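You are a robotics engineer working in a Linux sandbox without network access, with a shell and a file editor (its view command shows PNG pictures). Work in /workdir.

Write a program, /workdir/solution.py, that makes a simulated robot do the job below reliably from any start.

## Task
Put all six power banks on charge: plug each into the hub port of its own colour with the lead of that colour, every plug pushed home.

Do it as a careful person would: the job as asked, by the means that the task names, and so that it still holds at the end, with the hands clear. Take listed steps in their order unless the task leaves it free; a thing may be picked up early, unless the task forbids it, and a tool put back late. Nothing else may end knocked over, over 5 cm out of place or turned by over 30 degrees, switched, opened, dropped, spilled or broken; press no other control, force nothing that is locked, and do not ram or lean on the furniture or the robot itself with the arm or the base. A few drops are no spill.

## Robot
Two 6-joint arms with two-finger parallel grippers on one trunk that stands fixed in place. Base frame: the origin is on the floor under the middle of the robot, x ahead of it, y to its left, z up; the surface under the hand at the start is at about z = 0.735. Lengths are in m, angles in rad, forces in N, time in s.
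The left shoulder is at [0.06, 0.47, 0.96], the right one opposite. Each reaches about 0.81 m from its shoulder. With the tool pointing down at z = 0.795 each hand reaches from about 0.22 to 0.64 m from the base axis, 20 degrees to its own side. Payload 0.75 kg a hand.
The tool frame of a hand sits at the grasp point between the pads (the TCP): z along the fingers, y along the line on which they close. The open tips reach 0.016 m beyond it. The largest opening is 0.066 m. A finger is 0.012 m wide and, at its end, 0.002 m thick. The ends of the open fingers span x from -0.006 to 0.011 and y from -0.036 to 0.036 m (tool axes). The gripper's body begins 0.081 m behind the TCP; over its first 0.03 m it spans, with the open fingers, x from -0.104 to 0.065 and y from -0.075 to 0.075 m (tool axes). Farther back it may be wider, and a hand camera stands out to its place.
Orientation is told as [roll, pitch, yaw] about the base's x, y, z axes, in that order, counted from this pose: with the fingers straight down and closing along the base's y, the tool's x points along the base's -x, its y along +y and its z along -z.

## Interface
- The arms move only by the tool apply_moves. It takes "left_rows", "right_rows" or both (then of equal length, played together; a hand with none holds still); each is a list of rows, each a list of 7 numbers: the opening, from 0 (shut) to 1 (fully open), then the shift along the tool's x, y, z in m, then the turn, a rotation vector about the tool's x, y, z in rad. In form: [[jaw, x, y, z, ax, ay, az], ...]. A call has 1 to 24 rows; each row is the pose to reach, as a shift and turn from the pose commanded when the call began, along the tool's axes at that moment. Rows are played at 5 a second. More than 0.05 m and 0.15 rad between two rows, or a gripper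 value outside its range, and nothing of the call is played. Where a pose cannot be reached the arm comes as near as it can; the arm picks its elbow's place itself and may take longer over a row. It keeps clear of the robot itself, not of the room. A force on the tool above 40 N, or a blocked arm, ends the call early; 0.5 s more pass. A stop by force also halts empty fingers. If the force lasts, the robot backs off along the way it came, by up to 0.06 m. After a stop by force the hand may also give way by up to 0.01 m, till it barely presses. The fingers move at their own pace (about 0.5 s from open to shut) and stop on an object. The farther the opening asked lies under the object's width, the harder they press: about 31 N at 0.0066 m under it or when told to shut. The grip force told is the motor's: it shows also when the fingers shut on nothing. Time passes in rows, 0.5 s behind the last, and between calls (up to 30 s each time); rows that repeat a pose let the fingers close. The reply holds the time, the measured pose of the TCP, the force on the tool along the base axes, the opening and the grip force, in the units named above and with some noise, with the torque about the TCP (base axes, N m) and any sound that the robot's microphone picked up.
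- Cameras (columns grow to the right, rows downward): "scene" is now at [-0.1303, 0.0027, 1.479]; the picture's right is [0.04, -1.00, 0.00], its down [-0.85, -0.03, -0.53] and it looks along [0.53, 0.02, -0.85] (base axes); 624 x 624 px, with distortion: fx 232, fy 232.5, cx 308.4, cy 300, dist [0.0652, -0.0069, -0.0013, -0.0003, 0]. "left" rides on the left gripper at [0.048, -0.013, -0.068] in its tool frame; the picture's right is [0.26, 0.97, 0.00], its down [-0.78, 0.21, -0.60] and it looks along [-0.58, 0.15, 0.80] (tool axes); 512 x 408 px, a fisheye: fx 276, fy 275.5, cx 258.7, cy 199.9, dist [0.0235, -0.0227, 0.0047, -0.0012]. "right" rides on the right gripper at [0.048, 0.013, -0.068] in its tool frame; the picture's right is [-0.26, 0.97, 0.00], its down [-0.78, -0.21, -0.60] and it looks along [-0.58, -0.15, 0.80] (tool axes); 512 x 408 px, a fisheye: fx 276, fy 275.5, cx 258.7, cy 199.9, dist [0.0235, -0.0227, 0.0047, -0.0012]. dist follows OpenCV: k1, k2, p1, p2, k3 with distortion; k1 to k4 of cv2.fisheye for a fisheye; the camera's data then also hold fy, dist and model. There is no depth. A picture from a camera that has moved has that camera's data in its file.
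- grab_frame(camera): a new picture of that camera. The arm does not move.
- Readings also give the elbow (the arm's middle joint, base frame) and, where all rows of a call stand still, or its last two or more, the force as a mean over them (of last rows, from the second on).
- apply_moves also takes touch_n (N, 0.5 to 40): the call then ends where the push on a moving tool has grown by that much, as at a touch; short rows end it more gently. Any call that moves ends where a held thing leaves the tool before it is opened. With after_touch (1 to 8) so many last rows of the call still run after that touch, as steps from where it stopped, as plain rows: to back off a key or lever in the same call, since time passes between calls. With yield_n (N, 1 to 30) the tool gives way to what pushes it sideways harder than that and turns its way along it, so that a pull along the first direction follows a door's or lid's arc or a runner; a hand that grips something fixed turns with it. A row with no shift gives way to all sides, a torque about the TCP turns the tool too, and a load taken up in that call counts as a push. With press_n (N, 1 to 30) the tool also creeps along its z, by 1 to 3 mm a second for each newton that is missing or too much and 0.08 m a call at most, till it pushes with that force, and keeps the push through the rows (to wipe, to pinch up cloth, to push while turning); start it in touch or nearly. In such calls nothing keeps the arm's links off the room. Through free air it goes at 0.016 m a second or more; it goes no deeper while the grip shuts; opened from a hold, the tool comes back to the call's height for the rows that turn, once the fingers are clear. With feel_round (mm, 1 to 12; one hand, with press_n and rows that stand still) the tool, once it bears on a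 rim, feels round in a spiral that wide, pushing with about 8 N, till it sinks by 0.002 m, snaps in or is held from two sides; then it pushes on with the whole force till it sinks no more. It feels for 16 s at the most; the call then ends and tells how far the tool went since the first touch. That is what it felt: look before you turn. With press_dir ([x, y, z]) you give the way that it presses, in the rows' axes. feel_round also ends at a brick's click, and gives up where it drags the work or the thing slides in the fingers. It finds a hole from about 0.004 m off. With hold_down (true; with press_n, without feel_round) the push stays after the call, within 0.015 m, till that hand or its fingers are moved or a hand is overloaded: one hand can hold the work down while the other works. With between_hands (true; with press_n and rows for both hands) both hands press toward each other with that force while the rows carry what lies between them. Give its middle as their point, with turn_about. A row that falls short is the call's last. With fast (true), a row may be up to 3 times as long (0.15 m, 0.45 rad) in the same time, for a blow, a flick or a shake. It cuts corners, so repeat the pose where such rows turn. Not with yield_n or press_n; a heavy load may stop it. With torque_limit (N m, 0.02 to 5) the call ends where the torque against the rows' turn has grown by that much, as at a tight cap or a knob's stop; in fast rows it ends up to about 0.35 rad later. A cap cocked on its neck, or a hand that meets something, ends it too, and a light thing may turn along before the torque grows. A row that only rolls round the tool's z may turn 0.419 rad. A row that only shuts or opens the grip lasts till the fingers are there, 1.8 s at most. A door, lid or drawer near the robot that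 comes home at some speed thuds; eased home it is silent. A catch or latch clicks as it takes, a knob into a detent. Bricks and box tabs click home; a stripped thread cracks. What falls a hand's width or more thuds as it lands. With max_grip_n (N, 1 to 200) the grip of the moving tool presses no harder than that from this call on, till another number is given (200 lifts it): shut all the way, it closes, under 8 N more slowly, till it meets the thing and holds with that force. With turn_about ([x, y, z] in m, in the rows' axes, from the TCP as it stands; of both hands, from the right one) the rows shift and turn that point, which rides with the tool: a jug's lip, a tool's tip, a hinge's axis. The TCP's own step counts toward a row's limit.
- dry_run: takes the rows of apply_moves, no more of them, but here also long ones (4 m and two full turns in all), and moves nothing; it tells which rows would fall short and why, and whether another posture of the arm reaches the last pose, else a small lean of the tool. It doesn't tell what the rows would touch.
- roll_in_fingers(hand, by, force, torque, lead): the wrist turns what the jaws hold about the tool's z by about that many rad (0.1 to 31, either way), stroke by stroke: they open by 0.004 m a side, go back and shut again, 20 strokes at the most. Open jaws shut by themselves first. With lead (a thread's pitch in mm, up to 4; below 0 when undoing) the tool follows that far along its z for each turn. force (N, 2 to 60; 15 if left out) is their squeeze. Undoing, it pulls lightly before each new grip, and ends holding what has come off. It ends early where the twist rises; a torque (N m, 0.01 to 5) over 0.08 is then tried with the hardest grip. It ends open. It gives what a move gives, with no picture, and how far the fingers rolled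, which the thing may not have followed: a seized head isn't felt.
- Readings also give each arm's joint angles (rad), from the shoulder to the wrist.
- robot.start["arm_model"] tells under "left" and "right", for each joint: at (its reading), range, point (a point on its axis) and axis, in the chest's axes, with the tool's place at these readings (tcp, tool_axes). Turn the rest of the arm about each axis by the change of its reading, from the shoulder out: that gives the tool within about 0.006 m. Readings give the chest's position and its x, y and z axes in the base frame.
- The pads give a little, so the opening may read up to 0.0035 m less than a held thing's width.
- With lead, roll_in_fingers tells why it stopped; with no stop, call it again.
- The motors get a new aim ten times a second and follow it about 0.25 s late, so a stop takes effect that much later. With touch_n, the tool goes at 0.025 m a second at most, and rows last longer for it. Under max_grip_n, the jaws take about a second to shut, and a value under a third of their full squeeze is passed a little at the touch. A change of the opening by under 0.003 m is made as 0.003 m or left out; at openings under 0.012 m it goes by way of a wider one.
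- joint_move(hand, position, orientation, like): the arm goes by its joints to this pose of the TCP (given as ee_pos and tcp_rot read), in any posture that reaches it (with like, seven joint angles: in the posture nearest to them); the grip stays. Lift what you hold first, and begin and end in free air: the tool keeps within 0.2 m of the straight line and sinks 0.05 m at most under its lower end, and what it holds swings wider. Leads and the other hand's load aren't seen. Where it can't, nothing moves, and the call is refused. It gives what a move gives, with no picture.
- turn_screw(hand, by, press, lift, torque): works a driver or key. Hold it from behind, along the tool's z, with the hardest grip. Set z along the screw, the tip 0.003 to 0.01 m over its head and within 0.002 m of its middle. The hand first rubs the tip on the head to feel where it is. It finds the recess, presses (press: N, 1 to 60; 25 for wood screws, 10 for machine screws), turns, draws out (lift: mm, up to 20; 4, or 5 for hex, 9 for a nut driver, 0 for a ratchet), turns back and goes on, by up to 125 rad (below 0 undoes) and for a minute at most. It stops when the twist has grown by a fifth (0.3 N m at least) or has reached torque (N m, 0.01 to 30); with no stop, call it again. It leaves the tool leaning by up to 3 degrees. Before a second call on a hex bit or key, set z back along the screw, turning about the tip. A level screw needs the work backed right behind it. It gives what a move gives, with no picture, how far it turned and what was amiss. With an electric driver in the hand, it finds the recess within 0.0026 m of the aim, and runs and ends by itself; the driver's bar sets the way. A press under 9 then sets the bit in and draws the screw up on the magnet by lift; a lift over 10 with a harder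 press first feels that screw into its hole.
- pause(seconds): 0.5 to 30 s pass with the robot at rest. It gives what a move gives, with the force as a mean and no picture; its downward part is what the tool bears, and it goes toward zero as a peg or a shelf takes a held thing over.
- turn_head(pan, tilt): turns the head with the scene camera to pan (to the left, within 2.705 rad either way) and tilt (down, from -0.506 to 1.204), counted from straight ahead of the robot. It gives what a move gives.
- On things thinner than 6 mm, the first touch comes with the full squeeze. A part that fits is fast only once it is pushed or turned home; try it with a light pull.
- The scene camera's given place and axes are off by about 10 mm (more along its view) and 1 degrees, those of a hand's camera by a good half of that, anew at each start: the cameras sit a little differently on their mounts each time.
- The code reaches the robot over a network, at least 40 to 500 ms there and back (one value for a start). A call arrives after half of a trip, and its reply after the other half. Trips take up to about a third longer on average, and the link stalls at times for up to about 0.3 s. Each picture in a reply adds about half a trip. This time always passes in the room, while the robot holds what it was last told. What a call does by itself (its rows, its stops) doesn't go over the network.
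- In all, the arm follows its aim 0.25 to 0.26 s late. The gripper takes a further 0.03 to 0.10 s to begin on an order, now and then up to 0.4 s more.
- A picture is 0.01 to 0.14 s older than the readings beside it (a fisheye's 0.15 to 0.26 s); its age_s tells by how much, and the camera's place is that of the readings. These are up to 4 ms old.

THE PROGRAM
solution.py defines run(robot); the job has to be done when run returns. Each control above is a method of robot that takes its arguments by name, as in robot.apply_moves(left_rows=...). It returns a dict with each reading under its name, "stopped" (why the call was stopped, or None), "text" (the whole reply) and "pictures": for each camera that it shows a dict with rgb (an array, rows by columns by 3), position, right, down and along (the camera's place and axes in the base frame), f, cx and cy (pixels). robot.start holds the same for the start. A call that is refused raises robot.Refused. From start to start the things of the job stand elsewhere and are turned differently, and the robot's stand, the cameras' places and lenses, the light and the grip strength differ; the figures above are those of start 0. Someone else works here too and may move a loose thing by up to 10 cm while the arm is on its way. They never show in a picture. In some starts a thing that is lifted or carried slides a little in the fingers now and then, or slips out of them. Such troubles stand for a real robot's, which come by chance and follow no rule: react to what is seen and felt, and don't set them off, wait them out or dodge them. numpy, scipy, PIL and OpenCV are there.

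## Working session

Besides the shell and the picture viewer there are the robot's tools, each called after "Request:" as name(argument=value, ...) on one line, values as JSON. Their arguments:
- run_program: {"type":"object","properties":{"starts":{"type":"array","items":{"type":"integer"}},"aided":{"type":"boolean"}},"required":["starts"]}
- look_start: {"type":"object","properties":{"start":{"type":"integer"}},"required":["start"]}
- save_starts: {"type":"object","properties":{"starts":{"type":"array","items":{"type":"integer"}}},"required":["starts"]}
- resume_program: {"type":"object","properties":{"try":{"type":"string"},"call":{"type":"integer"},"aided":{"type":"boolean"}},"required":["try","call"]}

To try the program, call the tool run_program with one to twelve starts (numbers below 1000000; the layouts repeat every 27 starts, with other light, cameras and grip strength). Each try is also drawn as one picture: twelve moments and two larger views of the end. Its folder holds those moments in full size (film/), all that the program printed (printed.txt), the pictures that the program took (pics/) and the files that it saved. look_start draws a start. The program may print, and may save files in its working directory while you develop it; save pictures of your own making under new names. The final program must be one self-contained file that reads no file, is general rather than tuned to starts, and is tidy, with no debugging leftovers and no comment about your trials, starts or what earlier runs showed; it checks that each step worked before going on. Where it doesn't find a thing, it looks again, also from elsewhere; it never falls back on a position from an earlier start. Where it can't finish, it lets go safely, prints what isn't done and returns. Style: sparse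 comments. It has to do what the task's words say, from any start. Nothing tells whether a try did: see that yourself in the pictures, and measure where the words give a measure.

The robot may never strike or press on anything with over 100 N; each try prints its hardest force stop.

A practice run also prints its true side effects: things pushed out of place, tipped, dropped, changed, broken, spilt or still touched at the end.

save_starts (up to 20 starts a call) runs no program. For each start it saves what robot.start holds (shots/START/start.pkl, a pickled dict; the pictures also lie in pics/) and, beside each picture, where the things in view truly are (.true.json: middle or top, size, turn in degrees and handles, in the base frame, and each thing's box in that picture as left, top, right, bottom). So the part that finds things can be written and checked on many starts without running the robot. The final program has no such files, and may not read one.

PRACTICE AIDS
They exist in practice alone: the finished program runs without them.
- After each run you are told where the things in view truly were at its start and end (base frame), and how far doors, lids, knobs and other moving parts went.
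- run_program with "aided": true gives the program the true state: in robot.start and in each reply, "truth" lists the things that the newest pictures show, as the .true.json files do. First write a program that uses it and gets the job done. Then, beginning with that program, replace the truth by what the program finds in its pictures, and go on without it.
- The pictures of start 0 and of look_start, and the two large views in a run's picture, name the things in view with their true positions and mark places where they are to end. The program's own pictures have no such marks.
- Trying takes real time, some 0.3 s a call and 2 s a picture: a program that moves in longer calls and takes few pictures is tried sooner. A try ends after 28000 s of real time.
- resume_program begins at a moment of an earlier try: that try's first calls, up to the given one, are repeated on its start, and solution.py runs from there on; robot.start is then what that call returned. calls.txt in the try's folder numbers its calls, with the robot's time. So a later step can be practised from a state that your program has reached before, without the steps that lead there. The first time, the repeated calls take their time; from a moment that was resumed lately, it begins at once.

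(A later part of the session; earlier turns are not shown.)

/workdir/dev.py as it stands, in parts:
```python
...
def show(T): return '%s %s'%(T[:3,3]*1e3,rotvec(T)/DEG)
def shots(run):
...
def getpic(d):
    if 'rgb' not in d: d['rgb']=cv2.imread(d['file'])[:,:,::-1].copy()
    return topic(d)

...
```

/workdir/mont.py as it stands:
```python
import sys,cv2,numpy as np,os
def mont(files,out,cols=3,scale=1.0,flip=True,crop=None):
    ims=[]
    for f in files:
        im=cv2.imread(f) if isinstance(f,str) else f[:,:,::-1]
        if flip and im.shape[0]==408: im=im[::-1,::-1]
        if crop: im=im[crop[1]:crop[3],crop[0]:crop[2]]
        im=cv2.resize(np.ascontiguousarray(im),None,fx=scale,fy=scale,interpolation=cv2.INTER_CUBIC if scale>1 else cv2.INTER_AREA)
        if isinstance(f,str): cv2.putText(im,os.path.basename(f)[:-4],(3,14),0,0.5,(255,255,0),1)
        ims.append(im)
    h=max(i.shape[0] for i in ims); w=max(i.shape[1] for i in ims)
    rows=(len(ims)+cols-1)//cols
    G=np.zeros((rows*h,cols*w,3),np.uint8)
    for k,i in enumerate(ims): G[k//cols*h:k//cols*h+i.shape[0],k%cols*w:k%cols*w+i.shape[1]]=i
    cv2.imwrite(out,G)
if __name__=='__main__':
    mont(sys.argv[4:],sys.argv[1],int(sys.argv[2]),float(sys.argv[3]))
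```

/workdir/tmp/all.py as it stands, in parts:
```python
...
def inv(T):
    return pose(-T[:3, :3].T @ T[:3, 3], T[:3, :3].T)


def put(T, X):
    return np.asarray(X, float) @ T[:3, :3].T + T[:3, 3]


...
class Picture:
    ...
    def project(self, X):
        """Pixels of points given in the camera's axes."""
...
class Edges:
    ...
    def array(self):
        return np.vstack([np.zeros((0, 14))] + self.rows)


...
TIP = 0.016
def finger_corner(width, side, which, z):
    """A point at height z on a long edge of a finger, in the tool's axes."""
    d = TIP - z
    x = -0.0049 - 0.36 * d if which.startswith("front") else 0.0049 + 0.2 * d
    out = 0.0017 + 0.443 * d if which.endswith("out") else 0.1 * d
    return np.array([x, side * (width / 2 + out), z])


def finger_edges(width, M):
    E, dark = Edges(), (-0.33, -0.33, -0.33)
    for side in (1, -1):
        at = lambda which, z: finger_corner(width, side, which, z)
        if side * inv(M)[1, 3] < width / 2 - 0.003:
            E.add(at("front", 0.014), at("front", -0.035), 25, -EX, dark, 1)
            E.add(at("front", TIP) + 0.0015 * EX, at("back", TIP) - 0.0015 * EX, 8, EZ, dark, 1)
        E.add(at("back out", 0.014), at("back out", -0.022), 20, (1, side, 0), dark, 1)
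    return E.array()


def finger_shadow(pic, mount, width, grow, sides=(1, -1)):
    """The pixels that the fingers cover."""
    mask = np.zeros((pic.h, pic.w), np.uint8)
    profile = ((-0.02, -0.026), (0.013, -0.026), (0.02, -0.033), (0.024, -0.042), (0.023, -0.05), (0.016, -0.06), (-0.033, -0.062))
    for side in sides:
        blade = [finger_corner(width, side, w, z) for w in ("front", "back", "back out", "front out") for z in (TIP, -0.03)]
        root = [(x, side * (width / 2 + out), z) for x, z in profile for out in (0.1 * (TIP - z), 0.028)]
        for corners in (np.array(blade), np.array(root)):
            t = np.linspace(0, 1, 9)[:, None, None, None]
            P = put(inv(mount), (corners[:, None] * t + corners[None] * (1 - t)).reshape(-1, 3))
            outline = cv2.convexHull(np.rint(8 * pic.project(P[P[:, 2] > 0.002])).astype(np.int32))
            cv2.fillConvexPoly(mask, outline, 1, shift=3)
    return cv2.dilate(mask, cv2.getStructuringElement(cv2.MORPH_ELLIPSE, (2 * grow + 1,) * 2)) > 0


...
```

```bash
cd /workdir; ls runs | tail -12; ls runs/023_start2 runs/023_start2/film; python3 summ.py 023; cat t_ov.py; cat t_plan.py; cat an12.py; cat exp6.py
```

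```text
020_start19
020_start2
020_start22
020_start25
020_start5
020_start7
021_start0
022_start0
023_start0
023_start1
023_start2
023_start3
runs/023_start2:
calls.txt
film
film.png
pics
plays.pkl
printed.txt
shots.pkl
solution.py

runs/023_start2/film:
00_0s.png
01_54s.png
02_91s.png
03_159s.png
04_251s.png
05_383s.png
06_526s.png
07_725s.png
08_895s.png
09_1103s.png
10_1296s.png
11_1593s.png
== 023_start0
[41] yN c0.00 l 0.45: m1 n1 o.96 al3 push<19.0,8.8>* seat(50,1.00,0.7) HOME yN
[81] yW c0.12 l 0.25: m.99 n1 o.93 al4 push<19.0,9.2>* seat(62,0.97,0.3) HOME yW
[126] wW c0.00 r 0.45: m.92 n.82 o.82 !! [140] could not make out the port
[147] rN c0.61 l 0.0: m1 n1 o1 al4 push<13.0,0.7> SLID al7 push<17.0,10.5>* seat(54,1.00,-0.5) HOME rN
[215] rW c0.25 l 0.25: m.96 n.99 o.86 al5 push<19.0,12.4>* seat(63,1.00,0.6) HOME rW
 seat(15,0.23,-5.9) seat(12,0.18,-7.2)[266] wW c0.00 r 0.45: m.78 n.85 o.67 al5 push<21.0,6.1> seat(57,0.85,-5.8) STEP wW
 seat(58,0.89,-5.6) seat(48,0.74,-5.8) m.74 n.74 o.70 SLID push<13.0,0.3> seat(59,0.88,-6.2) STEP wW
[335] wN c0.00 r 0.45: m.90 n.80 o.87 al2 push<21.0,6.6> seat(33,0.63,-4.8) STEP wN
 seat(39,0.74,-11.8) !! [375] could not make out the port
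 seat(54,0.83,-6.1) seat(55,0.85,-6.) m.85 n.68 o.66 SLID push<13.0,0.5> seat(22,0.32,-1.4) seat(19,0.29,-6.1) seat(25,0.37,-6.) STEP wW
[414] wW c0.00 r 0.45: m.30 !! [416] the wide white plug is not where it was
 seat(32,0.60,-10.7) !! [422] could not make out the port
[427] gN c0.12 l 0.25: m.98 n1 o.91 al2 push<21.0,10.2>* seat(50,0.98,0.3) HOME gN
[473] gW c0.03 l 0.45: m.85 n.78 o.86 al4 push<21.0,12.>* seat(62,1.00,0.7) HOME gW
[519] pW c0.13 r 0.45: m.99 n.83 o.73 al2 push<21.0,11.>* seat(62,1.00,0.) HOME pW
[568] pN c1.03 r 0.0 RELAY: m.98 n.95 o.71 STEP pN
[584] pN c0.04 r 0.55: m.91 n.81 o.67 al4 push<21.0,8.3>* seat(47,0.96,0.7) HOME pN
 !! [654] did not find the wide blue plug
RESULT 8 home; tries 18 missing bW bN wW wN
== 023_start1
[44] wW c0.01 r 0.45: m.85 n.77 o.79 al2 push<19.0,9.6>* seat(63,0.89,-0.1) HOME wW
[84] wN c0.13 r 0.35: m.90 n.89 o.88 !! [94] the narrow white plug slipped out of the fingers
[107] wN c1.18 r 0.45: m.62 n.12 !! [112] lost sight of the narrow white plug
[122] wN c0.24 r 0.35: m.21 !! [124] the narrow white plug is not where it was
[134] wN c0.12 r 0.25: m.13 !! [136] the narrow white plug is not where it was
[146] wN c0.44 r 0.35: m.12 !! [148] the narrow white plug is not where it was
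[153] yN c0.44 l 0.65: m1 n.82 o.82 al2 push<19.0,8.2>* seat(36,0.80,1.3) HOME yN
[190] yW c0.21 l 0.45: m.92 n.77 o.72 al2 push<21.0,6.3> seat(59,0.98,-4.8) STEP yW
 seat(62,0.98,-4.9) seat(63,1.00,-4.9) m1 n.90 o.80 push<13.0,-0.1> seat(59,0.98,-5.9) STEP yW
 seat(63,1.00,-5.7) seat(61,0.97,-5.5) m.97 n.80 o.65 SLID push<13.0,0.2> seat(57,0.95,-5.2) STEP yW
 seat(63,0.98,-5.7) seat(60,0.97,-5.6) m.97 n.82 o.71 push<13.0,0.2> seat(54,0.92,-6.) STEP yW
 seat(63,1.00,-6.3) seat(35,0.57,-1.9) m.57 n.83 o.56 push<13.0,0.1> seat(49,0.83,-1.9) STEP yW
 seat(63,1.00,-6.5) seat(34,0.56,-1.7) m.56 n.81 o.71 push<13.0,0.5> seat(39,0.66,-2.6) STEP yW
[357] wN c0.11 r 0.35: m.77 SHORT ['stops so far: 1, the hardest at 40 N', 'stopped in row 2 (righ !! [359] the right hand was stopped
RESULT 2 home; tries 14 missing rW rN yW gW gN bW bN pW pN wN
== 023_start2
[43] yN c0.48 l 0.35 RELAY: m1 n.88 o.84 STEP yN
[63] yN c0.03 r 0.35: m.98 n.84 o.74 SLID al4 push<19.0,8.4>* seat(47,0.94,1.1) HOME yN
[108] yW c0.03 r 0.35: m.91 n.88 o.79 al5 push<21.0,8.> seat(62,1.00,-4.5) STEP yW
 seat(63,1.00,-4.6) seat(62,1.00,-4.5) m1 n.85 o.78 push<13.0,0.6> seat(61,1.00,-4.3) STEP yW
 seat(62,1.00,-4.6) seat(62,1.00,-4.7) m1 n.85 o.82 push<13.0,0.8> seat(59,1.00,-4.4) STEP yW
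 seat(62,1.00,-4.6) seat(62,1.00,-4.7) m1 n.83 o.82 push<13.0,0.7> seat(59,1.00,-4.4) STEP yW
 seat(59,0.97,-4.8) seat(62,1.00,-4.7) m1 n.87 o.78 push<13.0,0.3> seat(58,0.98,-3.4) STEP yW
 seat(61,1.00,-4.) seat(62,1.00,-3.9) m1 n.72 o.74 push<13.0,0.3> seat(59,1.00,-2.7) STEP yW
[282] wW c1.04 r 0.0: m.87 n.80 o.79 SLID al3 push<17.0,9.5>* seat(50,0.76,-0.2) HOME wW
[332] wN c0.54 r 0.12: m.86 n.79 o.84 SLID SLID al8 push<13.0,6.8>* seat(41,0.69,0.8) HOME wN
[379] rN c0.03 l 0.45: m.90 n.85 o.88 al4 push<21.0,4.5> al5 push<21.0,5.5> seat(47,0.94,-3.9) STEP rN
 seat(50,0.98,-3.8) seat(47,0.94,-3.9) m.94 n.81 o.63 push<21.0,6.3> seat(42,0.88,-3.8) STEP rN
 seat(46,0.92,-4.1) seat(46,0.92,-3.8) m.92 n.83 o.57 push<13.0,-0.3> seat(39,0.81,-8.7) STEP rN
[503] bW c0.28 r 0.25: m.99 n1 o.75 al2 push<19.0,12.>* seat(62,0.97,0.4) HOME bW
[549] bN c0.33 r 0.25: m.95 n.85 o.83 al6 push<19.0,8.8>* seat(52,1.00,0.7) HOME bN
[594] gN c2.54 l 0.35 RELAY: m.94 n.97 o.85 STEP gN
[616] gN c0.00 r 0.45: m.86 n.65 o.76 SLID al3 push<21.0,9.3>* seat(32,0.67,0.7) HOME gN
[662] gW c0.12 r 0.25: m.90 n.79 o.77 al5 push<21.0,18.9>* seat(60,0.97,0.9) HOME gW
[709] pW c0.36 r 0.45: m.94 n.83 o.84 SLID al5 push<19.0,11.1>* seat(59,0.97,0.2) HOME pW
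[762] pN c0.92 r 0.12: m.92 n.88 o.76 al2 push<19.0,9.9>* seat(50,0.96,-0.2) HOME pN
[813] rW c0.00 l 0.45: m.99 n.79 o.72 al4 push<13.0,0.9> al4 push<19.0,21.6> seat(57,0.97,-1.9) STEP rW
 seat(63,1.00,-2.4) seat(62,1.00,-2.5) m1 n.80 o.72 push<13.0,1.1> seat(59,1.00,-1.) HOME rW
 seat(6,0.12,-9.1) seat(0,0.00,0.)[904] rN c0.00 r 0.45: m1 n.92 o.81 al2 push<21.0,14.5> seat(36,0.75,-6.) STEP rN
 seat(11,0.22,-6.4) seat(12,0.24,-6.8) !! [984] did not find the narrow red plug
RESULT 10 home; tries 24 missing rN yW
== 023_start3
[40] wW c0.00 r 0.45: m.92 n.85 o.84 al3 push<21.0,5.3> seat(46,0.70,-0.6) HOME wW
[80] wN c0.00 r 0.45: m.89 n.81 o.87 !! [96] could not make out the port
 seat(7,0.12,-4.1) seat(8,0.14,-5.3)[108] wN c0.00 r 0.45: m.86 n.86 o.86 !! [123] could not make out the port
 seat(6,0.11,-4.1) seat(7,0.12,-5.6)[137] wN c0.00 r 0.45: m.91 n.89 o.80 al1 !! [155] could not make out the port
 seat(6,0.11,-3.9) seat(8,0.14,-5.3)[168] wN c0.00 r 0.45: m.75 n.25 !! [172] lost sight of the narrow white plug
[176] wN c0.00 r 0.45: m.90 n.89 o.88 !! [190] could not make out the port
 seat(8,0.14,-3.8) seat(9,0.16,2.9)[203] wN c0.00 r 0.45: m.90 n.91 o.86 SLID !! [218] could not make out the port
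[228] yN c0.12 l 0.65: m1 n.93 o1 SLID al3 push<17.0,1.5> al5 push<21.0,7.7>* seat(30,0.68,0.7) HOME yN
[298] yW c0.00 l 0.45: m.95 n.89 o.76 al2 push<19.0,9.5>* seat(59,1.00,0.5) HOME yW
[336] rN c0.13 l 0.55: m1 n.93 o.98 al2 push<21.0,8.2>* seat(36,0.78,0.6) HOME rN
[374] rW c0.00 l 0.45: m.95 n.86 o.81 al5 push<19.0,10.3>* seat(58,0.98,0.3) HOME rW
[422] bW c0.20 r 0.25: m.99 n.94 o.73 al3 push<21.0,5.3> seat(40,0.63,-5.2) STEP bW
 seat(43,0.68,-4.9) seat(59,0.92,-5.) m.92 n.76 o.67 push<13.0,0.1> seat(16,0.26,-8.4) seat(13,0.20,-5.7) seat(12,0.19,-7.) STEP bW
[494] bW c0.00 r 0.45: m.98 n.75 o.75 al2 push<21.0,6.3> seat(33,0.54,-6.) seat(46,0.72,-5.) STEP bW
 seat(43,0.67,-5.2) seat(49,0.78,-5.) m.78 n.69 o.64 push<13.0,0.3> seat(58,0.95,-5.9) STEP bW
 seat(51,0.80,-5.5) seat(59,0.92,-5.8) m.92 n.77 o.63 push<13.0,0.4> seat(53,0.87,-5.8) STEP bW
 seat(47,0.73,-5.8) seat(63,0.98,-5.8) m.98 n.76 o.74 push<21.0,3.9> seat(12,0.19,-5.2) seat(12,0.18,-5.1) seat(14,0.22,-5.4) STEP bW
[618] gN c1.76 l 0.65: m1 n.89 o.88 al4 push<19.0,8.6>* seat(32,0.74,-0.3) HOME gN
[666] gW c0.13 r 0.55: m.54 !! [669] the wide green plug is not where it was
RESULT 6 home; tries 19 missing gW bW bN pW pN wN
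from dev import *
def zoom(d,p,fits,c,half=70,k=4,extra=()):
    c=np.rint(c).astype(int); x0,y0=c[0]-half,c[1]-half
    M=np.array([[k,0,-k*x0],[0,k,-k*y0]],float)
    im=cv2.warpAffine(d['rgb'],M,(2*half*k,2*half*k),flags=cv2.INTER_CUBIC)
    im=np.clip(255*(im/255.)**0.75,0,255).astype(np.uint8)
    hid=cv2.warpAffine(p.hidden.astype(np.uint8),M,(2*half*k,2*half*k),flags=cv2.INTER_NEAREST)
    cv2.drawContours(im,cv2.findContours(hid,cv2.RETR_LIST,cv2.CHAIN_APPROX_NONE)[0],-1,(0,120,255),1)
    for f in fits:
        uv=p.pixels(put(f.pose,f.used[:,:3]))
        for q,g in zip(uv,f.good): cv2.circle(im,tuple(np.rint((q-(x0,y0))*k).astype(int)),2,(0,255,0) if g else (255,0,0),-1)
    for P in extra:
        for q in p.pixels(P): cv2.circle(im,tuple(np.rint((q-(x0,y0))*k).astype(int)),2,(255,255,0),-1)
    im=np.ascontiguousarray(im[::-1,::-1]); cv2.putText(im,'%d %s'%(d['n'],d['tag']),(3,14),0,0.5,(0,255,255),1)
    return im
if __name__=='__main__':
    S=shots(21); ims=[]
    for n,key,h in ((151,(5,0),([-16.6,0,26.3],-152.7)),(164,(5,0),([-16.6,0,26.3],-152.7)),(205,(5,1),([-15.3,0,24],-153.5)),(212,(5,1),([-15.3,0,22],-155.5)),(232,(5,1),([-15.8,0,21.5],-154.7)),(317,(5,1),([-15.3,0,28.2],-142.3))):
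        d=S[n]; p=getpic(d); p.hidden=finger_shadow(p,d['mount'],d['width'],1)
        hold=pose(np.array(h[0])*1e-3,rot((0,h[1]*DEG,0))); X=d['tool']@hold
        f=fit_plug(p,*key,X,(0.0012, 0.0002, 0.001, 0.005, 0.04, 0.005), reaches=(5, 3, 2, 1.5))
        print(n,f.count,f.share,show(inv(d['tool'])@f.pose),f.spread[:6]*1e3,d['width'])
        ims.append(zoom(d,p,[f],p.pixels(put(X,(-0.012,0,0))),56,4))
    mont(ims,'tmp/a.png',3,1,flip=False)
from dev import *
import time
class Rb: start=pickle.load(open('shots/0/start.pkl','rb'))
info=pickle.load(open('tmp/lay.pkl','rb'))
job=Job(Rb)
for s,(S,names) in info.items():
    job.station=S; job.edge=min(.27,S[0,3]-.17); job.seen={}; out=[]; t0=time.time()
    for key in KEYS:
        t=names.get(name(key))
        if t: job.seen[key]=Sighting(flat(*t['centre'],(t['yaw']+90)*DEG)@pose(((BODY[key[1]][0]+BOOT[0]-BLADE[key[1]][0])/2,0,0)),1,0)
    for key in job.seen:
        if key[1]!=(key[0]<3): continue
        p=job.plan(key)
        out.append(COLOURS[key[0]][0]+':'+('NONE' if p is None else '%s%s %.2f c%.1f'%(p.arm.hand[0].upper(),'' if p.docks else '*',p.tilt,p.cost)))
    print(s,' | '.join(out),'%.1fs'%(time.time()-t0))
from dev import *
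import re
K=np.array([72,240,225,58,124,10.])
np.set_printoptions(precision=1)
for d in sorted(glob.glob('runs/%s_*'%sys.argv[1])):
    P={p['n']:p for p in pickle.load(open(d+'/plays.pkl','rb'))}; SH={s['n']:s for s in pickle.load(open(d+'/shots.pkl','rb'))}
    n=0; seq=[]; key=''
    for l in open(d+'/printed.txt'):
        c=re.findall(r'\[(\d+)\]',l)
        if c:
            if len(seq)>6 and seq[-1]['nom']>16:
                R=SH[n0]['S'][:3,:3]; base=P[n0-1]; k=[i for i,p in enumerate(seq) if p['snap']]; k=k[0] if k else len(seq)-1
                p=seq[k]; lag=-(np.array(p['lag'])-base['lag']); 
                # lag at the moment before the jump: command of this step against the place of the step before
                lag=lag+(p['q']-seq[k-1]['q'])
                W=np.linalg.solve(p['J'].T,K*lag)
                print(d[-6:],key,p['hand'][0],'*' if p['snap'] else ' ','nom %2.0f'%p['nom'],'F',W[:3]@R,'M',W[3:]@R*10,'read',-(np.mean([seq[k-1]['force'],seq[k-2]['force']],0)-base['force'])@R,'gone',[round(s['gone'],1) for s in seq[k-1:k+2]])
            n=n0=int(c[-1]); seq=[]
        m=re.search(r'PLAN (\w+) (\w+)',l)
        if m: key=m[2][0]+m[1][0].upper()
        if l.strip().startswith('push'):
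            n+=1; p=P[n]; p['nom']=float(l.split()[1]); p['snap']='snap' in l; p['gone']=float(re.search(r'\[ *(\S+)',l)[1]); seq.append(p)
def work(self):
    for arm in self.arms: arm.move(self.rest_pose(arm))
    for arm in self.arms: self.calibrate(arm)
    self.find_station()
    # push shut fingers on the table and on the hub's front, each joint in turn
    for arm in self.arms[::-1]:
        self.travel(arm,upright(put(self.station,(-0.08,0.12*arm.side,0.15)),heading(self.station),0.45),0)
        G=upright(put(self.station,(-0.08,0.12*arm.side,0.05)),heading(self.station),0.45)
        arm.move(G)
        for k in range(3):
            G=moved(G,0.006*EX); arm.move(G,step=0.003)
        log('MARK free',CALLS[0])
        for j in range(6):
            q=arm.solve(arm.aim,arm.q)[0]; base=q.copy()
            amp=(0.003,0.003,0.003,0.01,0.006,0.02)[j]
            for m in (1,2,3,4,3,2,1,0,-1,-2,-3,-2,-1,0):
                q=base.copy(); q[j]+=m*amp
                A=arm.forward(q)[0]; arm.play([A]*3)
        log('MARK end',CALLS[0])
Job.work=work
```

View /workdir/start0/pics/000_scene.png

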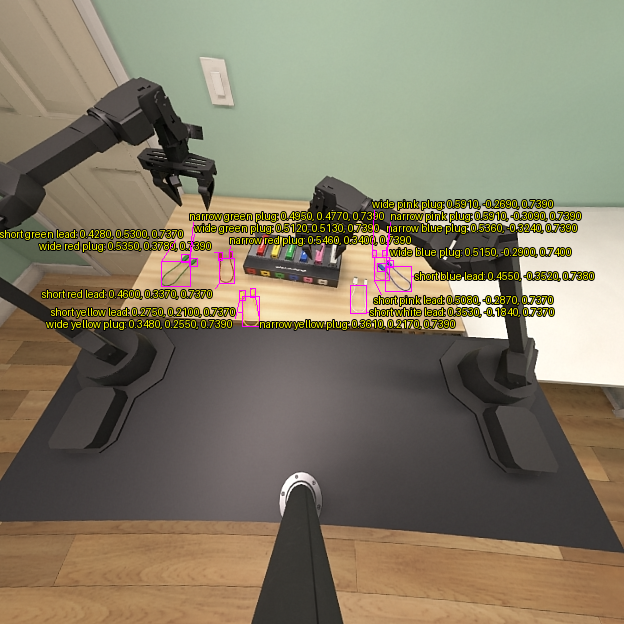

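View /workdir/runs/023_start2/film.png

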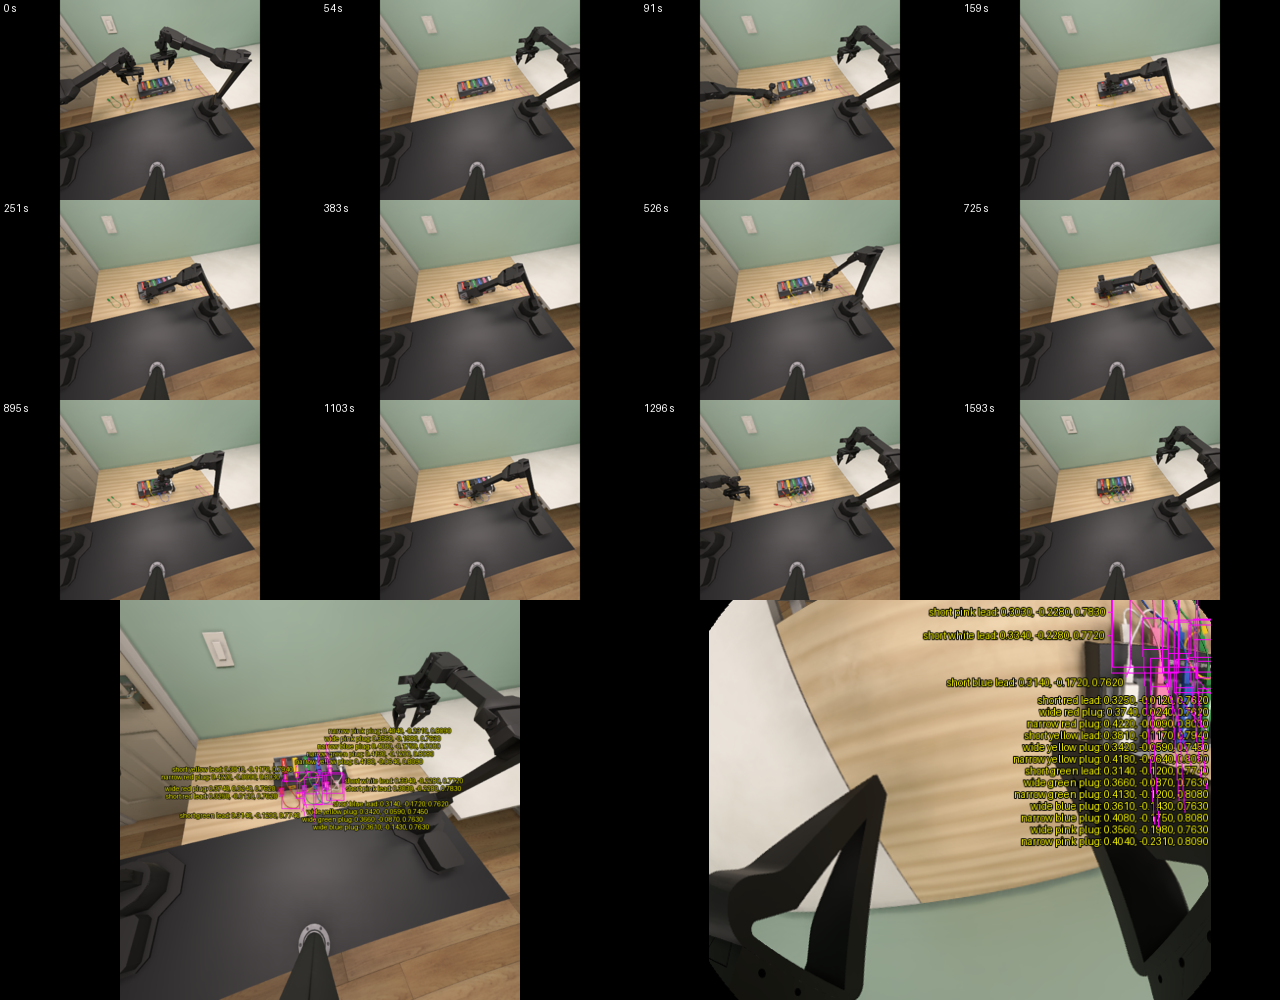

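```bash
cd /workdir; python3 an12.py 023 | cut -c1-170 | head -50; sed -n 1,60p runs/023_start2/printed.txt | cut -c1-200
```

```text
start0 yN l * nom 19 F [ 4.5  7.5 -2.1] M [-19.7 -41.5  -7.3] read [13.4  0.2  1.4] gone [5.6, 8.4, 8.8]
start0 yW l * nom 19 F [11.7  0.9 -0.3] M [-19.1 -15.9  -4.8] read [13.1 -2.3  0.6] gone [5.5, 9.1, 9.2]
start0 rN l * nom 17 F [ 8.1  1.2 -2. ] M [ -8.5 -24.7   1.6] read [15.9 -2.4  0.3] gone [5.2, 8.3, 10.5]
start0 rW l * nom 19 F [25.2 -4.5 -1.7] M [ 0.5 27.1 -1.7] read [14.2 -0.5  2.6] gone [8.9, 12.1, 12.4]
start0 wW r   nom 21 F [16.1  5.5  0. ] M [-0.1 -5.9  1.2] read [11.5 -1.   0.6] gone [5.8, 6.1]
start0 wN r   nom 21 F [14.6 -0.  -0.3] M [ 5.9 -7.4  1.9] read [14.3  2.   0.2] gone [6.4, 6.6]
start0 gN l * nom 21 F [14.2  0.8 -0.2] M [ -2.6 -17.6   0.5] read [17.5 -3.6  2. ] gone [6.7, 9.7, 10.2]
start0 gW l * nom 21 F [15.9 -3.8  0.2] M [  7.4 -16.1   4.2] read [14.1 -2.8  2.3] gone [7.7, 11.6, 12.0]
start0 pW r * nom 21 F [14.4  1.2  3.1] M [ 7.2 -9.9  3.7] read [10.3 -5.5  4. ] gone [5.9, 10.9, 11.0]
start0 pN r * nom 21 F [10.6 -9.6 -5.3] M [ 17.8 -16.1   9.5] read [11.3 -8.2 -6.3] gone [4.7, 8.1, 8.3]
start1 wW r * nom 19 F [14.6  1.2 -1.5] M [-0.6 -8.4 -1.5] read [11.4 -0.3 -0.3] gone [5.3, 8.6, 9.6]
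start1 yN l * nom 19 F [-12.   42.7   0. ] M [-74.5 -57.4 -59.6] read [12.8  0.   2.5] gone [4.3, 7.5, 8.2]
start1 yW l   nom 21 F [19.1 -8.7  7. ] M [15.8  3.5  7. ] read [11.8  1.3  6.4] gone [5.5, 6.3]
start2 yN r * nom 19 F [  7.4 -10.2   0.7] M [ 25.9 -23.7   7.2] read [13.6  2.2  0. ] gone [5.3, 8.3, 8.4]
start2 yW r   nom 21 F [17.6  8.4  0.4] M [-9.9  2.2 -2.9] read [14.6  4.3  2.8] gone [7.8, 8.0]
start2 wW r * nom 17 F [ 9.3 -1.8 -4.4] M [ 10.2 -22.4  -0.3] read [13.5  1.9  1. ] gone [4.8, 9.3, 9.5]
start2 rN l   nom 21 F [15.2 -0.1  0.7] M [-0.9 -4.2 -0.1] read [ 8.  12.7  0.5] gone [4.4, 4.5]
start2 rN l   nom 21 F [ 6.4 16.4 -3.5] M [-34.  -32.3 -11.1] read [11.1  4.2 -1. ] gone [5.0, 5.5]
start2 rN r   nom 21 F [21.2 12.5  0.3] M [-25.3  12.3 -12. ] read [14.2 -0.6  1.8] gone [6.1, 6.3]
start2 bW r * nom 19 F [ 8.1 -7.5  2. ] M [ 17.7 -29.6   3.5] read [12.8  0.7  2.4] gone [7.2, 11.6, 12.0]
start2 bN r * nom 19 F [11.1 -2.5  1.4] M [ 13.7 -19.3   2.4] read [13.   1.   2.2] gone [5.1, 8.5, 8.8]
start2 gN r * nom 21 F [15.   1.7 -0.7] M [ -2.8 -13.9  -1.5] read [13.6  2.5  1.3] gone [5.1, 8.9, 9.3]
start2 gW r * nom 21 F [13.4 -0.7  4.6] M [ 14.6 -15.    5.6] read [14.4  2.1  4.3] gone [7.7, 12.0, 18.9]
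start2 pW r * nom 19 F [13.8  3.9 -3.8] M [ -1.3 -25.5  -1. ] read [14.8  3.8 -0.7] gone [5.5, 9.6, 11.1]
start2 pN r * nom 19 F [10.5 -3.3 -4. ] M [ 10.  -24.4   0.8] read [12.7  0.2  0.6] gone [5.3, 9.3, 9.9]
start2 rW l   nom 19 F [ 18.4 -12.5   0.8] M [26.7  2.2 12.2] read [13.1 -3.9  0.2] gone [8.0, 21.6]
start2 rN r   nom 21 F [14.1 -3.  -0.6] M [10.9  0.2  5.9] read [14.5  1.1  0.9] gone [13.4, 14.5]
start3 wW r   nom 21 F [13.3 -0.5 -2.9] M [  1.6 -24.8   0.1] read [13.4  1.6 -0.8] gone [4.8, 5.3]
start3 yN l   nom 17 F [9.6 2.5 0.7] M [ -2.8 -16.1  -1.1] read [8.8 4.  1. ] gone [1.6, 1.5]
start3 yN l * nom 21 F [18.7 -6.2 -3.1] M [ 3.6 -5.9  3.9] read [12.7 -0.1 -2.7] gone [4.5, 7.4, 7.7]
start3 yW l * nom 19 F [16.2 -4.3 -1.8] M [-6.8 -4.  -5.4] read [16.5 -6.6 -0.6] gone [5.2, 8.4, 9.5]
start3 rN l * nom 21 F [ 23.8 -10.3  -0.7] M [16.2 13.2 11. ] read [11.2  1.2 -0.2] gone [4.8, 7.9, 8.2]
start3 rW l * nom 19 F [ 6.8  5.6 -6.1] M [-25.6 -43.4 -12.1] read [13.4 -3.3 -4.5] gone [6.0, 10.1, 10.3]
start3 bW r   nom 21 F [16.1  4.6 -2.2] M [-0.4 -4.8  0.5] read [13.6  2.3 -0.2] gone [5.1, 5.3]
start3 bW r   nom 21 F [17.4 12.6  2.3] M [-22.8  -1.2 -12.2] read [14.   5.9  3.6] gone [5.9, 6.3]
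start3 bW r   nom 21 F [13.5 -2.7  1.7] M [11.  -9.9  6.2] read [14.3  5.5  1.3] gone [3.5, 3.9]
start3 gN l * nom 19 F [-22.1  57.2  -2.8] M [-97.8 -68.2 -97.3] read [11.6  1.  -2.2] gone [4.3, 8.1, 8.6]
mount left [ 44.1 -15.9 -69.8] [-31.5 -24.4  72.4] 1.00
mount right [ 48.2  13.4 -69.2] [-25.5 -33.8 100.4] 0.94
[17]station left 1.00 240 [ 359.4 -138.3  735.1] [-2.1  2.4  5.9] [-0. -0.  0.  0.  0.  0.]
[20]station right 0.98 259 [ 357.  -139.3  741.7] [ 2.5  0.4 -1.5] [ 0.   0.1 -0.1  0.   0.2 -0.1]
S [ 351.8 -140.5  735. ] [0.  0.  1.1] edge 0.234 [(array([ 0.1, -2.4,  3.4]), array([ 2.1, -2.4, -4.8])), (array([-0.1,  2.4, -1.2]), array([-2.5, -0.4,  2.6]))]
[23]   saw narrow red plug 0.77 [457.4 179.6] 15
   saw wide yellow plug 0.89 [383.3 123.5] -30
   saw narrow yellow plug 0.97 [372.2  86.9] -30
   saw narrow yellow plug 0.44 [343.3 137.4] -45
[25]   saw narrow red plug 0.47 [458.6 211.5] 0
   saw wide green plug 0.97 [430.3 333.6] 35
   saw narrow green plug 0.97 [454.6 300.4] 35
[27]   saw wide red plug 0.98 [447.5 209.1] 15
   saw narrow red plug 0.97 [458. 169.] 15
[30]   saw narrow blue plug 0.15 [ 479.5 -487. ] 135
   saw wide white plug 0.73 [ 504.8 -383.5] 0
   saw narrow white plug 0.61 [ 507.6 -426.7] -5
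[32]   saw wide blue plug 0.83 [ 497.6 -502.9] -10
   saw narrow blue plug 0.94 [ 491.2 -542.6] -10
   saw wide pink plug 0.94 [ 370.2 -579. ] 10
   saw narrow pink plug 0.95 [ 378.6 -618.4] 10
   saw narrow white plug 0.35 [ 191.8 -756.6] -170
   saw narrow white plug 0.25 [ 211. -702.] -35
[34]   saw narrow white plug 0.33 [ 699.6 -764.8] -10
   saw narrow white plug 0.74 [ 502.8 -390.4] 5
   saw narrow white plug 0.67 [ 504.8 -431.7] 0
[36]   saw narrow white plug 0.26 [ 810.6 -759.7] 180
[38][40]   saw wide white plug 0.88 [ 504.4 -384.5] 0
   saw narrow white plug 0.90 [ 505.8 -424.5] 0
   saw narrow white plug 0.24 [ 372.6 -563.1] 95
[43]   saw wide yellow plug 0.93 [382.7 122.5] -30
   saw narrow yellow plug 0.99 [372.   85.9] -30
PLAN narrow yellow plug cost 0.48 left 0.35 False [-40. 220.   4.] [ 0.   0.  57.3] from [ 24.6 226.    4. ] [  0.    0.  -31.1]
[45] mid 1.00 62 [377.2  87.9 740.5] [  0.7  -1.5 -27.3]
[48] near 0.88 51 [377.6  88.9 741.3] [  1.5  -1.6 -27.1] 0.7
 down [ 0.2 -1.6  1.7] [ 1.3 -4.2  6.5]
[53] open 0.84 47 [-15.    1.3  21.6] [   1.  -160.9    2.7] width 0.0108 33.5
 carried [-5.9 12.3  0.7] 0.0108
STEP narrow yellow plug 60
[63]   saw wide yellow plug 0.99 [306.9 103.7] 40
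   saw narrow yellow plug 1.00 [308.4  74.5] 55
PLAN narrow yellow plug cost 0.03 right 0.35 False dock from [-39.2 215.8   4. ] [ 0.   0.  53.9]
[66] mid 0.98 61 [306.7  84.5 738. ] [-0.2  0.7 55.3]
[69] near 0.84 46 [307.9  85.9 738.7] [-1.1  0.  55.7] 0.7
 down [-0.7 -1.4  2.8] [-1.6 -4.4 14.7]
[74] open 0.74 39 [-17.1   0.3  23.9] [   0.  -159.8   -0.8] width 0.0108 33.2
 carried [ 3.7 10.6 -4.7] 0.0108
[78]  entry p 38 1.00 s 257 1.00 hold [-16.6  -0.5  20.7] 16.2 tip [-88.7  -4.9   6.1] [-0.2 -4.3 -0.5]
[80]  down  p 30 0.83 s 298 0.97 hold [-16.9  -0.5  20.9] 17.0 tip [-20.7  -3.4  -5. ] [-0.4  1.  -0.1]
[82]  al0   p 29 0.81 s 257 0.97 hold [-17.   -0.5  21.1] 17.3 tip [-6.6 -1.  -1.5] [-0.4  0.7 -0.3]
[84]  al1   p 31 0.79 s 228 0.97 hold [-16.6  -0.5  20.5] 15.1 tip [-1.7 -0.1  0.2] [ 0.1 -2.3 -0.2]
[86]  al2   p 35 0.90 SLID(0.42) s 219 0.96 hold [-15.4  -0.1  18.9] 16.9 tip [-2.1  1.3  1.5] [ 0.1  0.8 -0.1]
[88]  al3   p 35 0.90 s 217 0.95 hold [-15.1  -0.1  18.5] 16.8 tip [-0.7 -0.4  0.3] [ 0.   0.5 -0. ]
   push 1.5 [ 0.5  0.  -0.2] [-0.   0.2] F [-7.2 -8.6  1.1]
   push 4.0 [ 1.7  0.6 -0.6] [-0.3  0.8] F [-6.4 -4.9  1.5]
   push 4.0 [ 1.9  0.8 -0.6] [-0.6  1.4] F [-9.9 -9.5  1.2]
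   push 6.5 [ 2.5  0.8 -0.4] [-0.9  1.8] F [-10.9  -8.4   0.4]
   push 9.0 [3.  0.8 0.1] [-1.3  1.6] F [-14.1 -10.   -0. ]
   push 11.0 [3.1 0.9 0.1] [-1.6  1.5] F [-12.7  -5.4   0.1]
   push 13.0 [4.3 0.6 0.4] [-1.8  1.1] F [-13.8  -5.2   0. ]
```

```bash
cd /workdir; cat > t_mask.py <<'E'
from dev import *
ims=[]
for run,ns in (('023_start3',(96,123,155)),('023_start2',(352,82,140))):
    S=shots(run)
    for n in ns:
        n=min(S,key=lambda k:abs(k-n)); d=S[n]; p=getpic(d); im=np.clip(255*(d['rgb']/255.)**0.55,0,255).astype(np.uint8)
        m=finger_shadow(p,d['mount'],d['width'],0)
        cv2.drawContours(im,cv2.findContours(m.astype(np.uint8),cv2.RETR_LIST,cv2.CHAIN_APPROX_NONE)[0],-1,(0,200,255),1)
        im=np.ascontiguousarray(im[::-1,::-1]); cv2.putText(im,'%d %s %s'%(n,d['tag'],d['hand']),(3,14),0,0.5,(0,255,255),1); ims.append(im); print(n,show(d['mount']),d['width'])
mont(ims,'tmp/a.png',3,1,flip=False)
E
python3 t_mask.py
```

```text
96 [ 30.625  14.607 -55.204] [-25.813 -33.208 100.845] 0.0109
123 [ 30.625  14.607 -55.204] [-25.813 -33.208 100.845] 0.0109
155 [ 30.625  14.607 -55.204] [-25.813 -33.208 100.845] 0.0109
351 [ 48.218  13.404 -69.156] [-25.471 -33.807 100.446] 0.0108
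82 [ 48.218  13.404 -69.156] [-25.471 -33.807 100.446] 0.0108
135 [ 48.218  13.404 -69.156] [-25.471 -33.807 100.446] 0.0149
```

View /workdir/tmp/a.png

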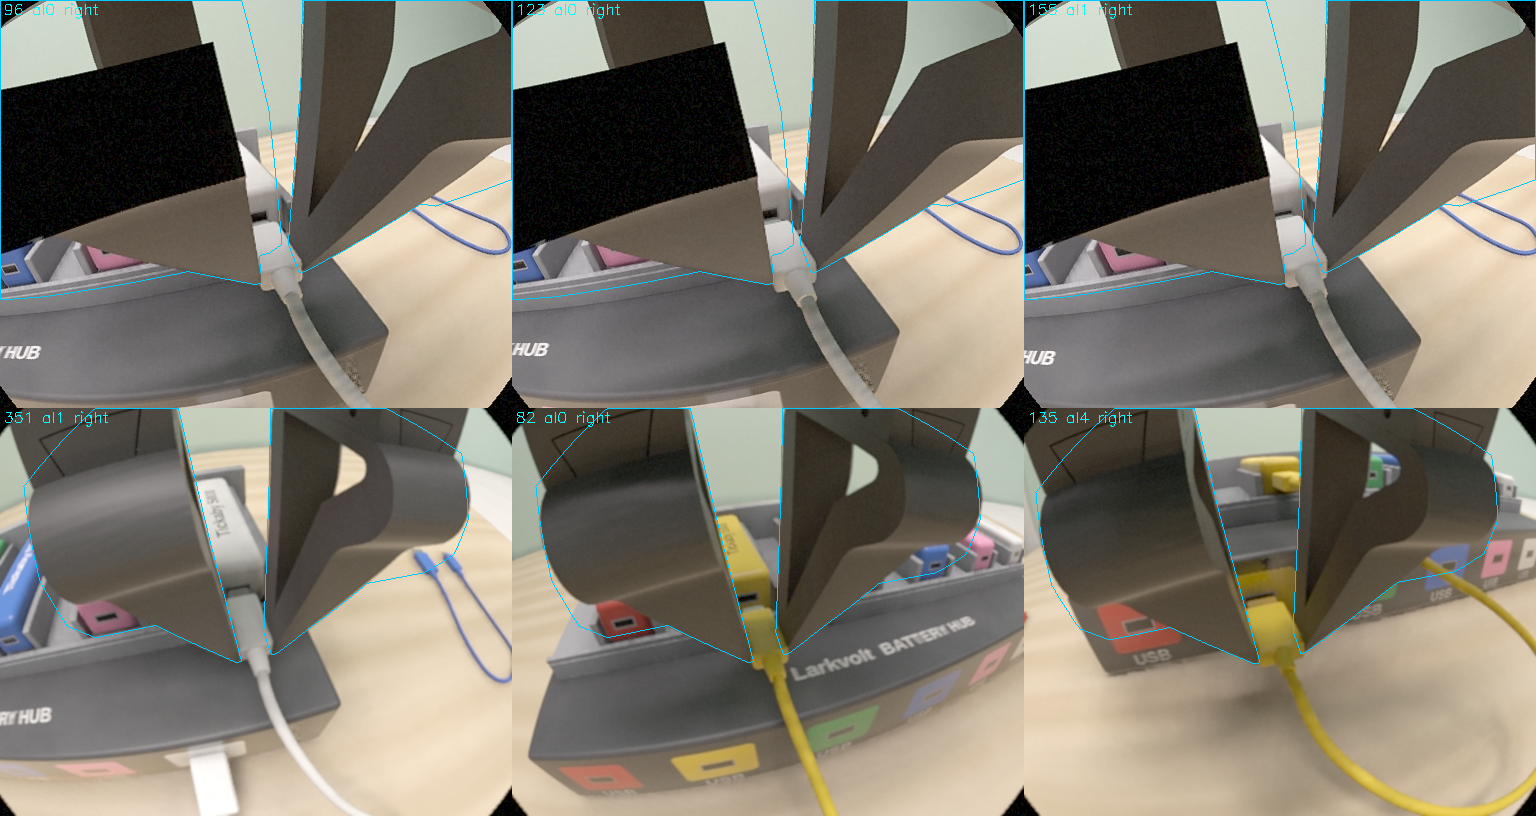

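```bash
cd /workdir; cat > t_mask.py <<'E'
from dev import *
def shadow(pic, mount, width, near, sides=(1, -1)):
    mask = np.zeros((pic.h, pic.w), np.uint8)
    profile = ((-0.02, -0.026), (0.013, -0.026), (0.02, -0.033), (0.024, -0.042), (0.023, -0.05), (0.016, -0.06), (-0.033, -0.062))
    for side in sides:
        blade = [finger_corner(width, side, w, z) for w in ("front", "back", "back out", "front out") for z in (TIP, -0.03)]
        root = [(x, side * (width / 2 + out), z) for x, z in profile for out in (0.1 * (TIP - z), 0.028)]
        for corners in (np.array(blade), np.array(root)):
            t = np.linspace(0, 1, 41)[:, None, None, None]
            P = put(inv(mount), (corners[:, None] * t + corners[None] * (1 - t)).reshape(-1, 3))
            outline = cv2.convexHull(np.rint(8 * pic.project(P[P[:, 2] > near])).astype(np.int32))
            cv2.fillConvexPoly(mask, outline, 1, shift=3)
    return mask
ims=[]
for run,ns in (('023_start3',(96,84,86,310,430,40)),):
    S=shots(run)
    for n in ns:
        n=min(S,key=lambda k:abs(k-n)); d=S[n]; p=getpic(d); im=np.clip(255*(d['rgb']/255.)**0.55,0,255).astype(np.uint8)
        for near,c in ((0.01,(0,200,255)),(0.02,(255,0,0)),(0.03,(0,255,0))):
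            m=shadow(p,d['mount'],d['width'],near)
            cv2.drawContours(im,cv2.findContours(m.astype(np.uint8),cv2.RETR_LIST,cv2.CHAIN_APPROX_NONE)[0],-1,c,1)
        im=np.ascontiguousarray(im[::-1,::-1]); cv2.putText(im,'%d %s %s'%(n,d['tag'],d['hand']),(3,14),0,0.5,(0,255,255),1); ims.append(im); print(n,show(d['mount']),d['width'])
mont(ims,'tmp/a.png',3,1,flip=False)
E
python3 t_mask.py; grep -h "^mount" runs/02*/printed.txt | sort -u | awk '{print}' | head -40
```

```text
96 [ 30.625  14.607 -55.204] [-25.813 -33.208 100.845] 0.0109
84 [ 30.625  14.607 -55.204] [-25.813 -33.208 100.845] 0.0399
84 [ 30.625  14.607 -55.204] [-25.813 -33.208 100.845] 0.0399
311 [ 42.071 -15.45  -51.435] [-31.009 -24.053  72.417] 0.0149
432 [ 30.625  14.607 -55.204] [-25.813 -33.208 100.845] 0.0282
40 [ 30.625  14.607 -55.204] [-25.813 -33.208 100.845] 0.066
mount left [ 42.1 -15.4 -51.4] [-31.  -24.1  72.4] 0.99
mount left [ 44.1 -15.9 -69.8] [-31.5 -24.4  72.4] 1.00
mount left [ 46.  -15.4 -65.5] [-31.2 -23.7  72.6] 0.99
mount left [ 46.8  -8.4 -68.9] [-31.6 -23.9  72.5] 0.98
mount right [ 30.6  14.6 -55.2] [-25.8 -33.2 100.8] 0.92
mount right [ 37.9  14.1 -66.8] [-25.4 -33.4 101.2] 1.00
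mount right [ 40.6   6.6 -63.8] [-25.6 -33.9 100.2] 0.97
mount right [ 48.2  13.4 -69.2] [-25.5 -33.8 100.4] 0.94
```

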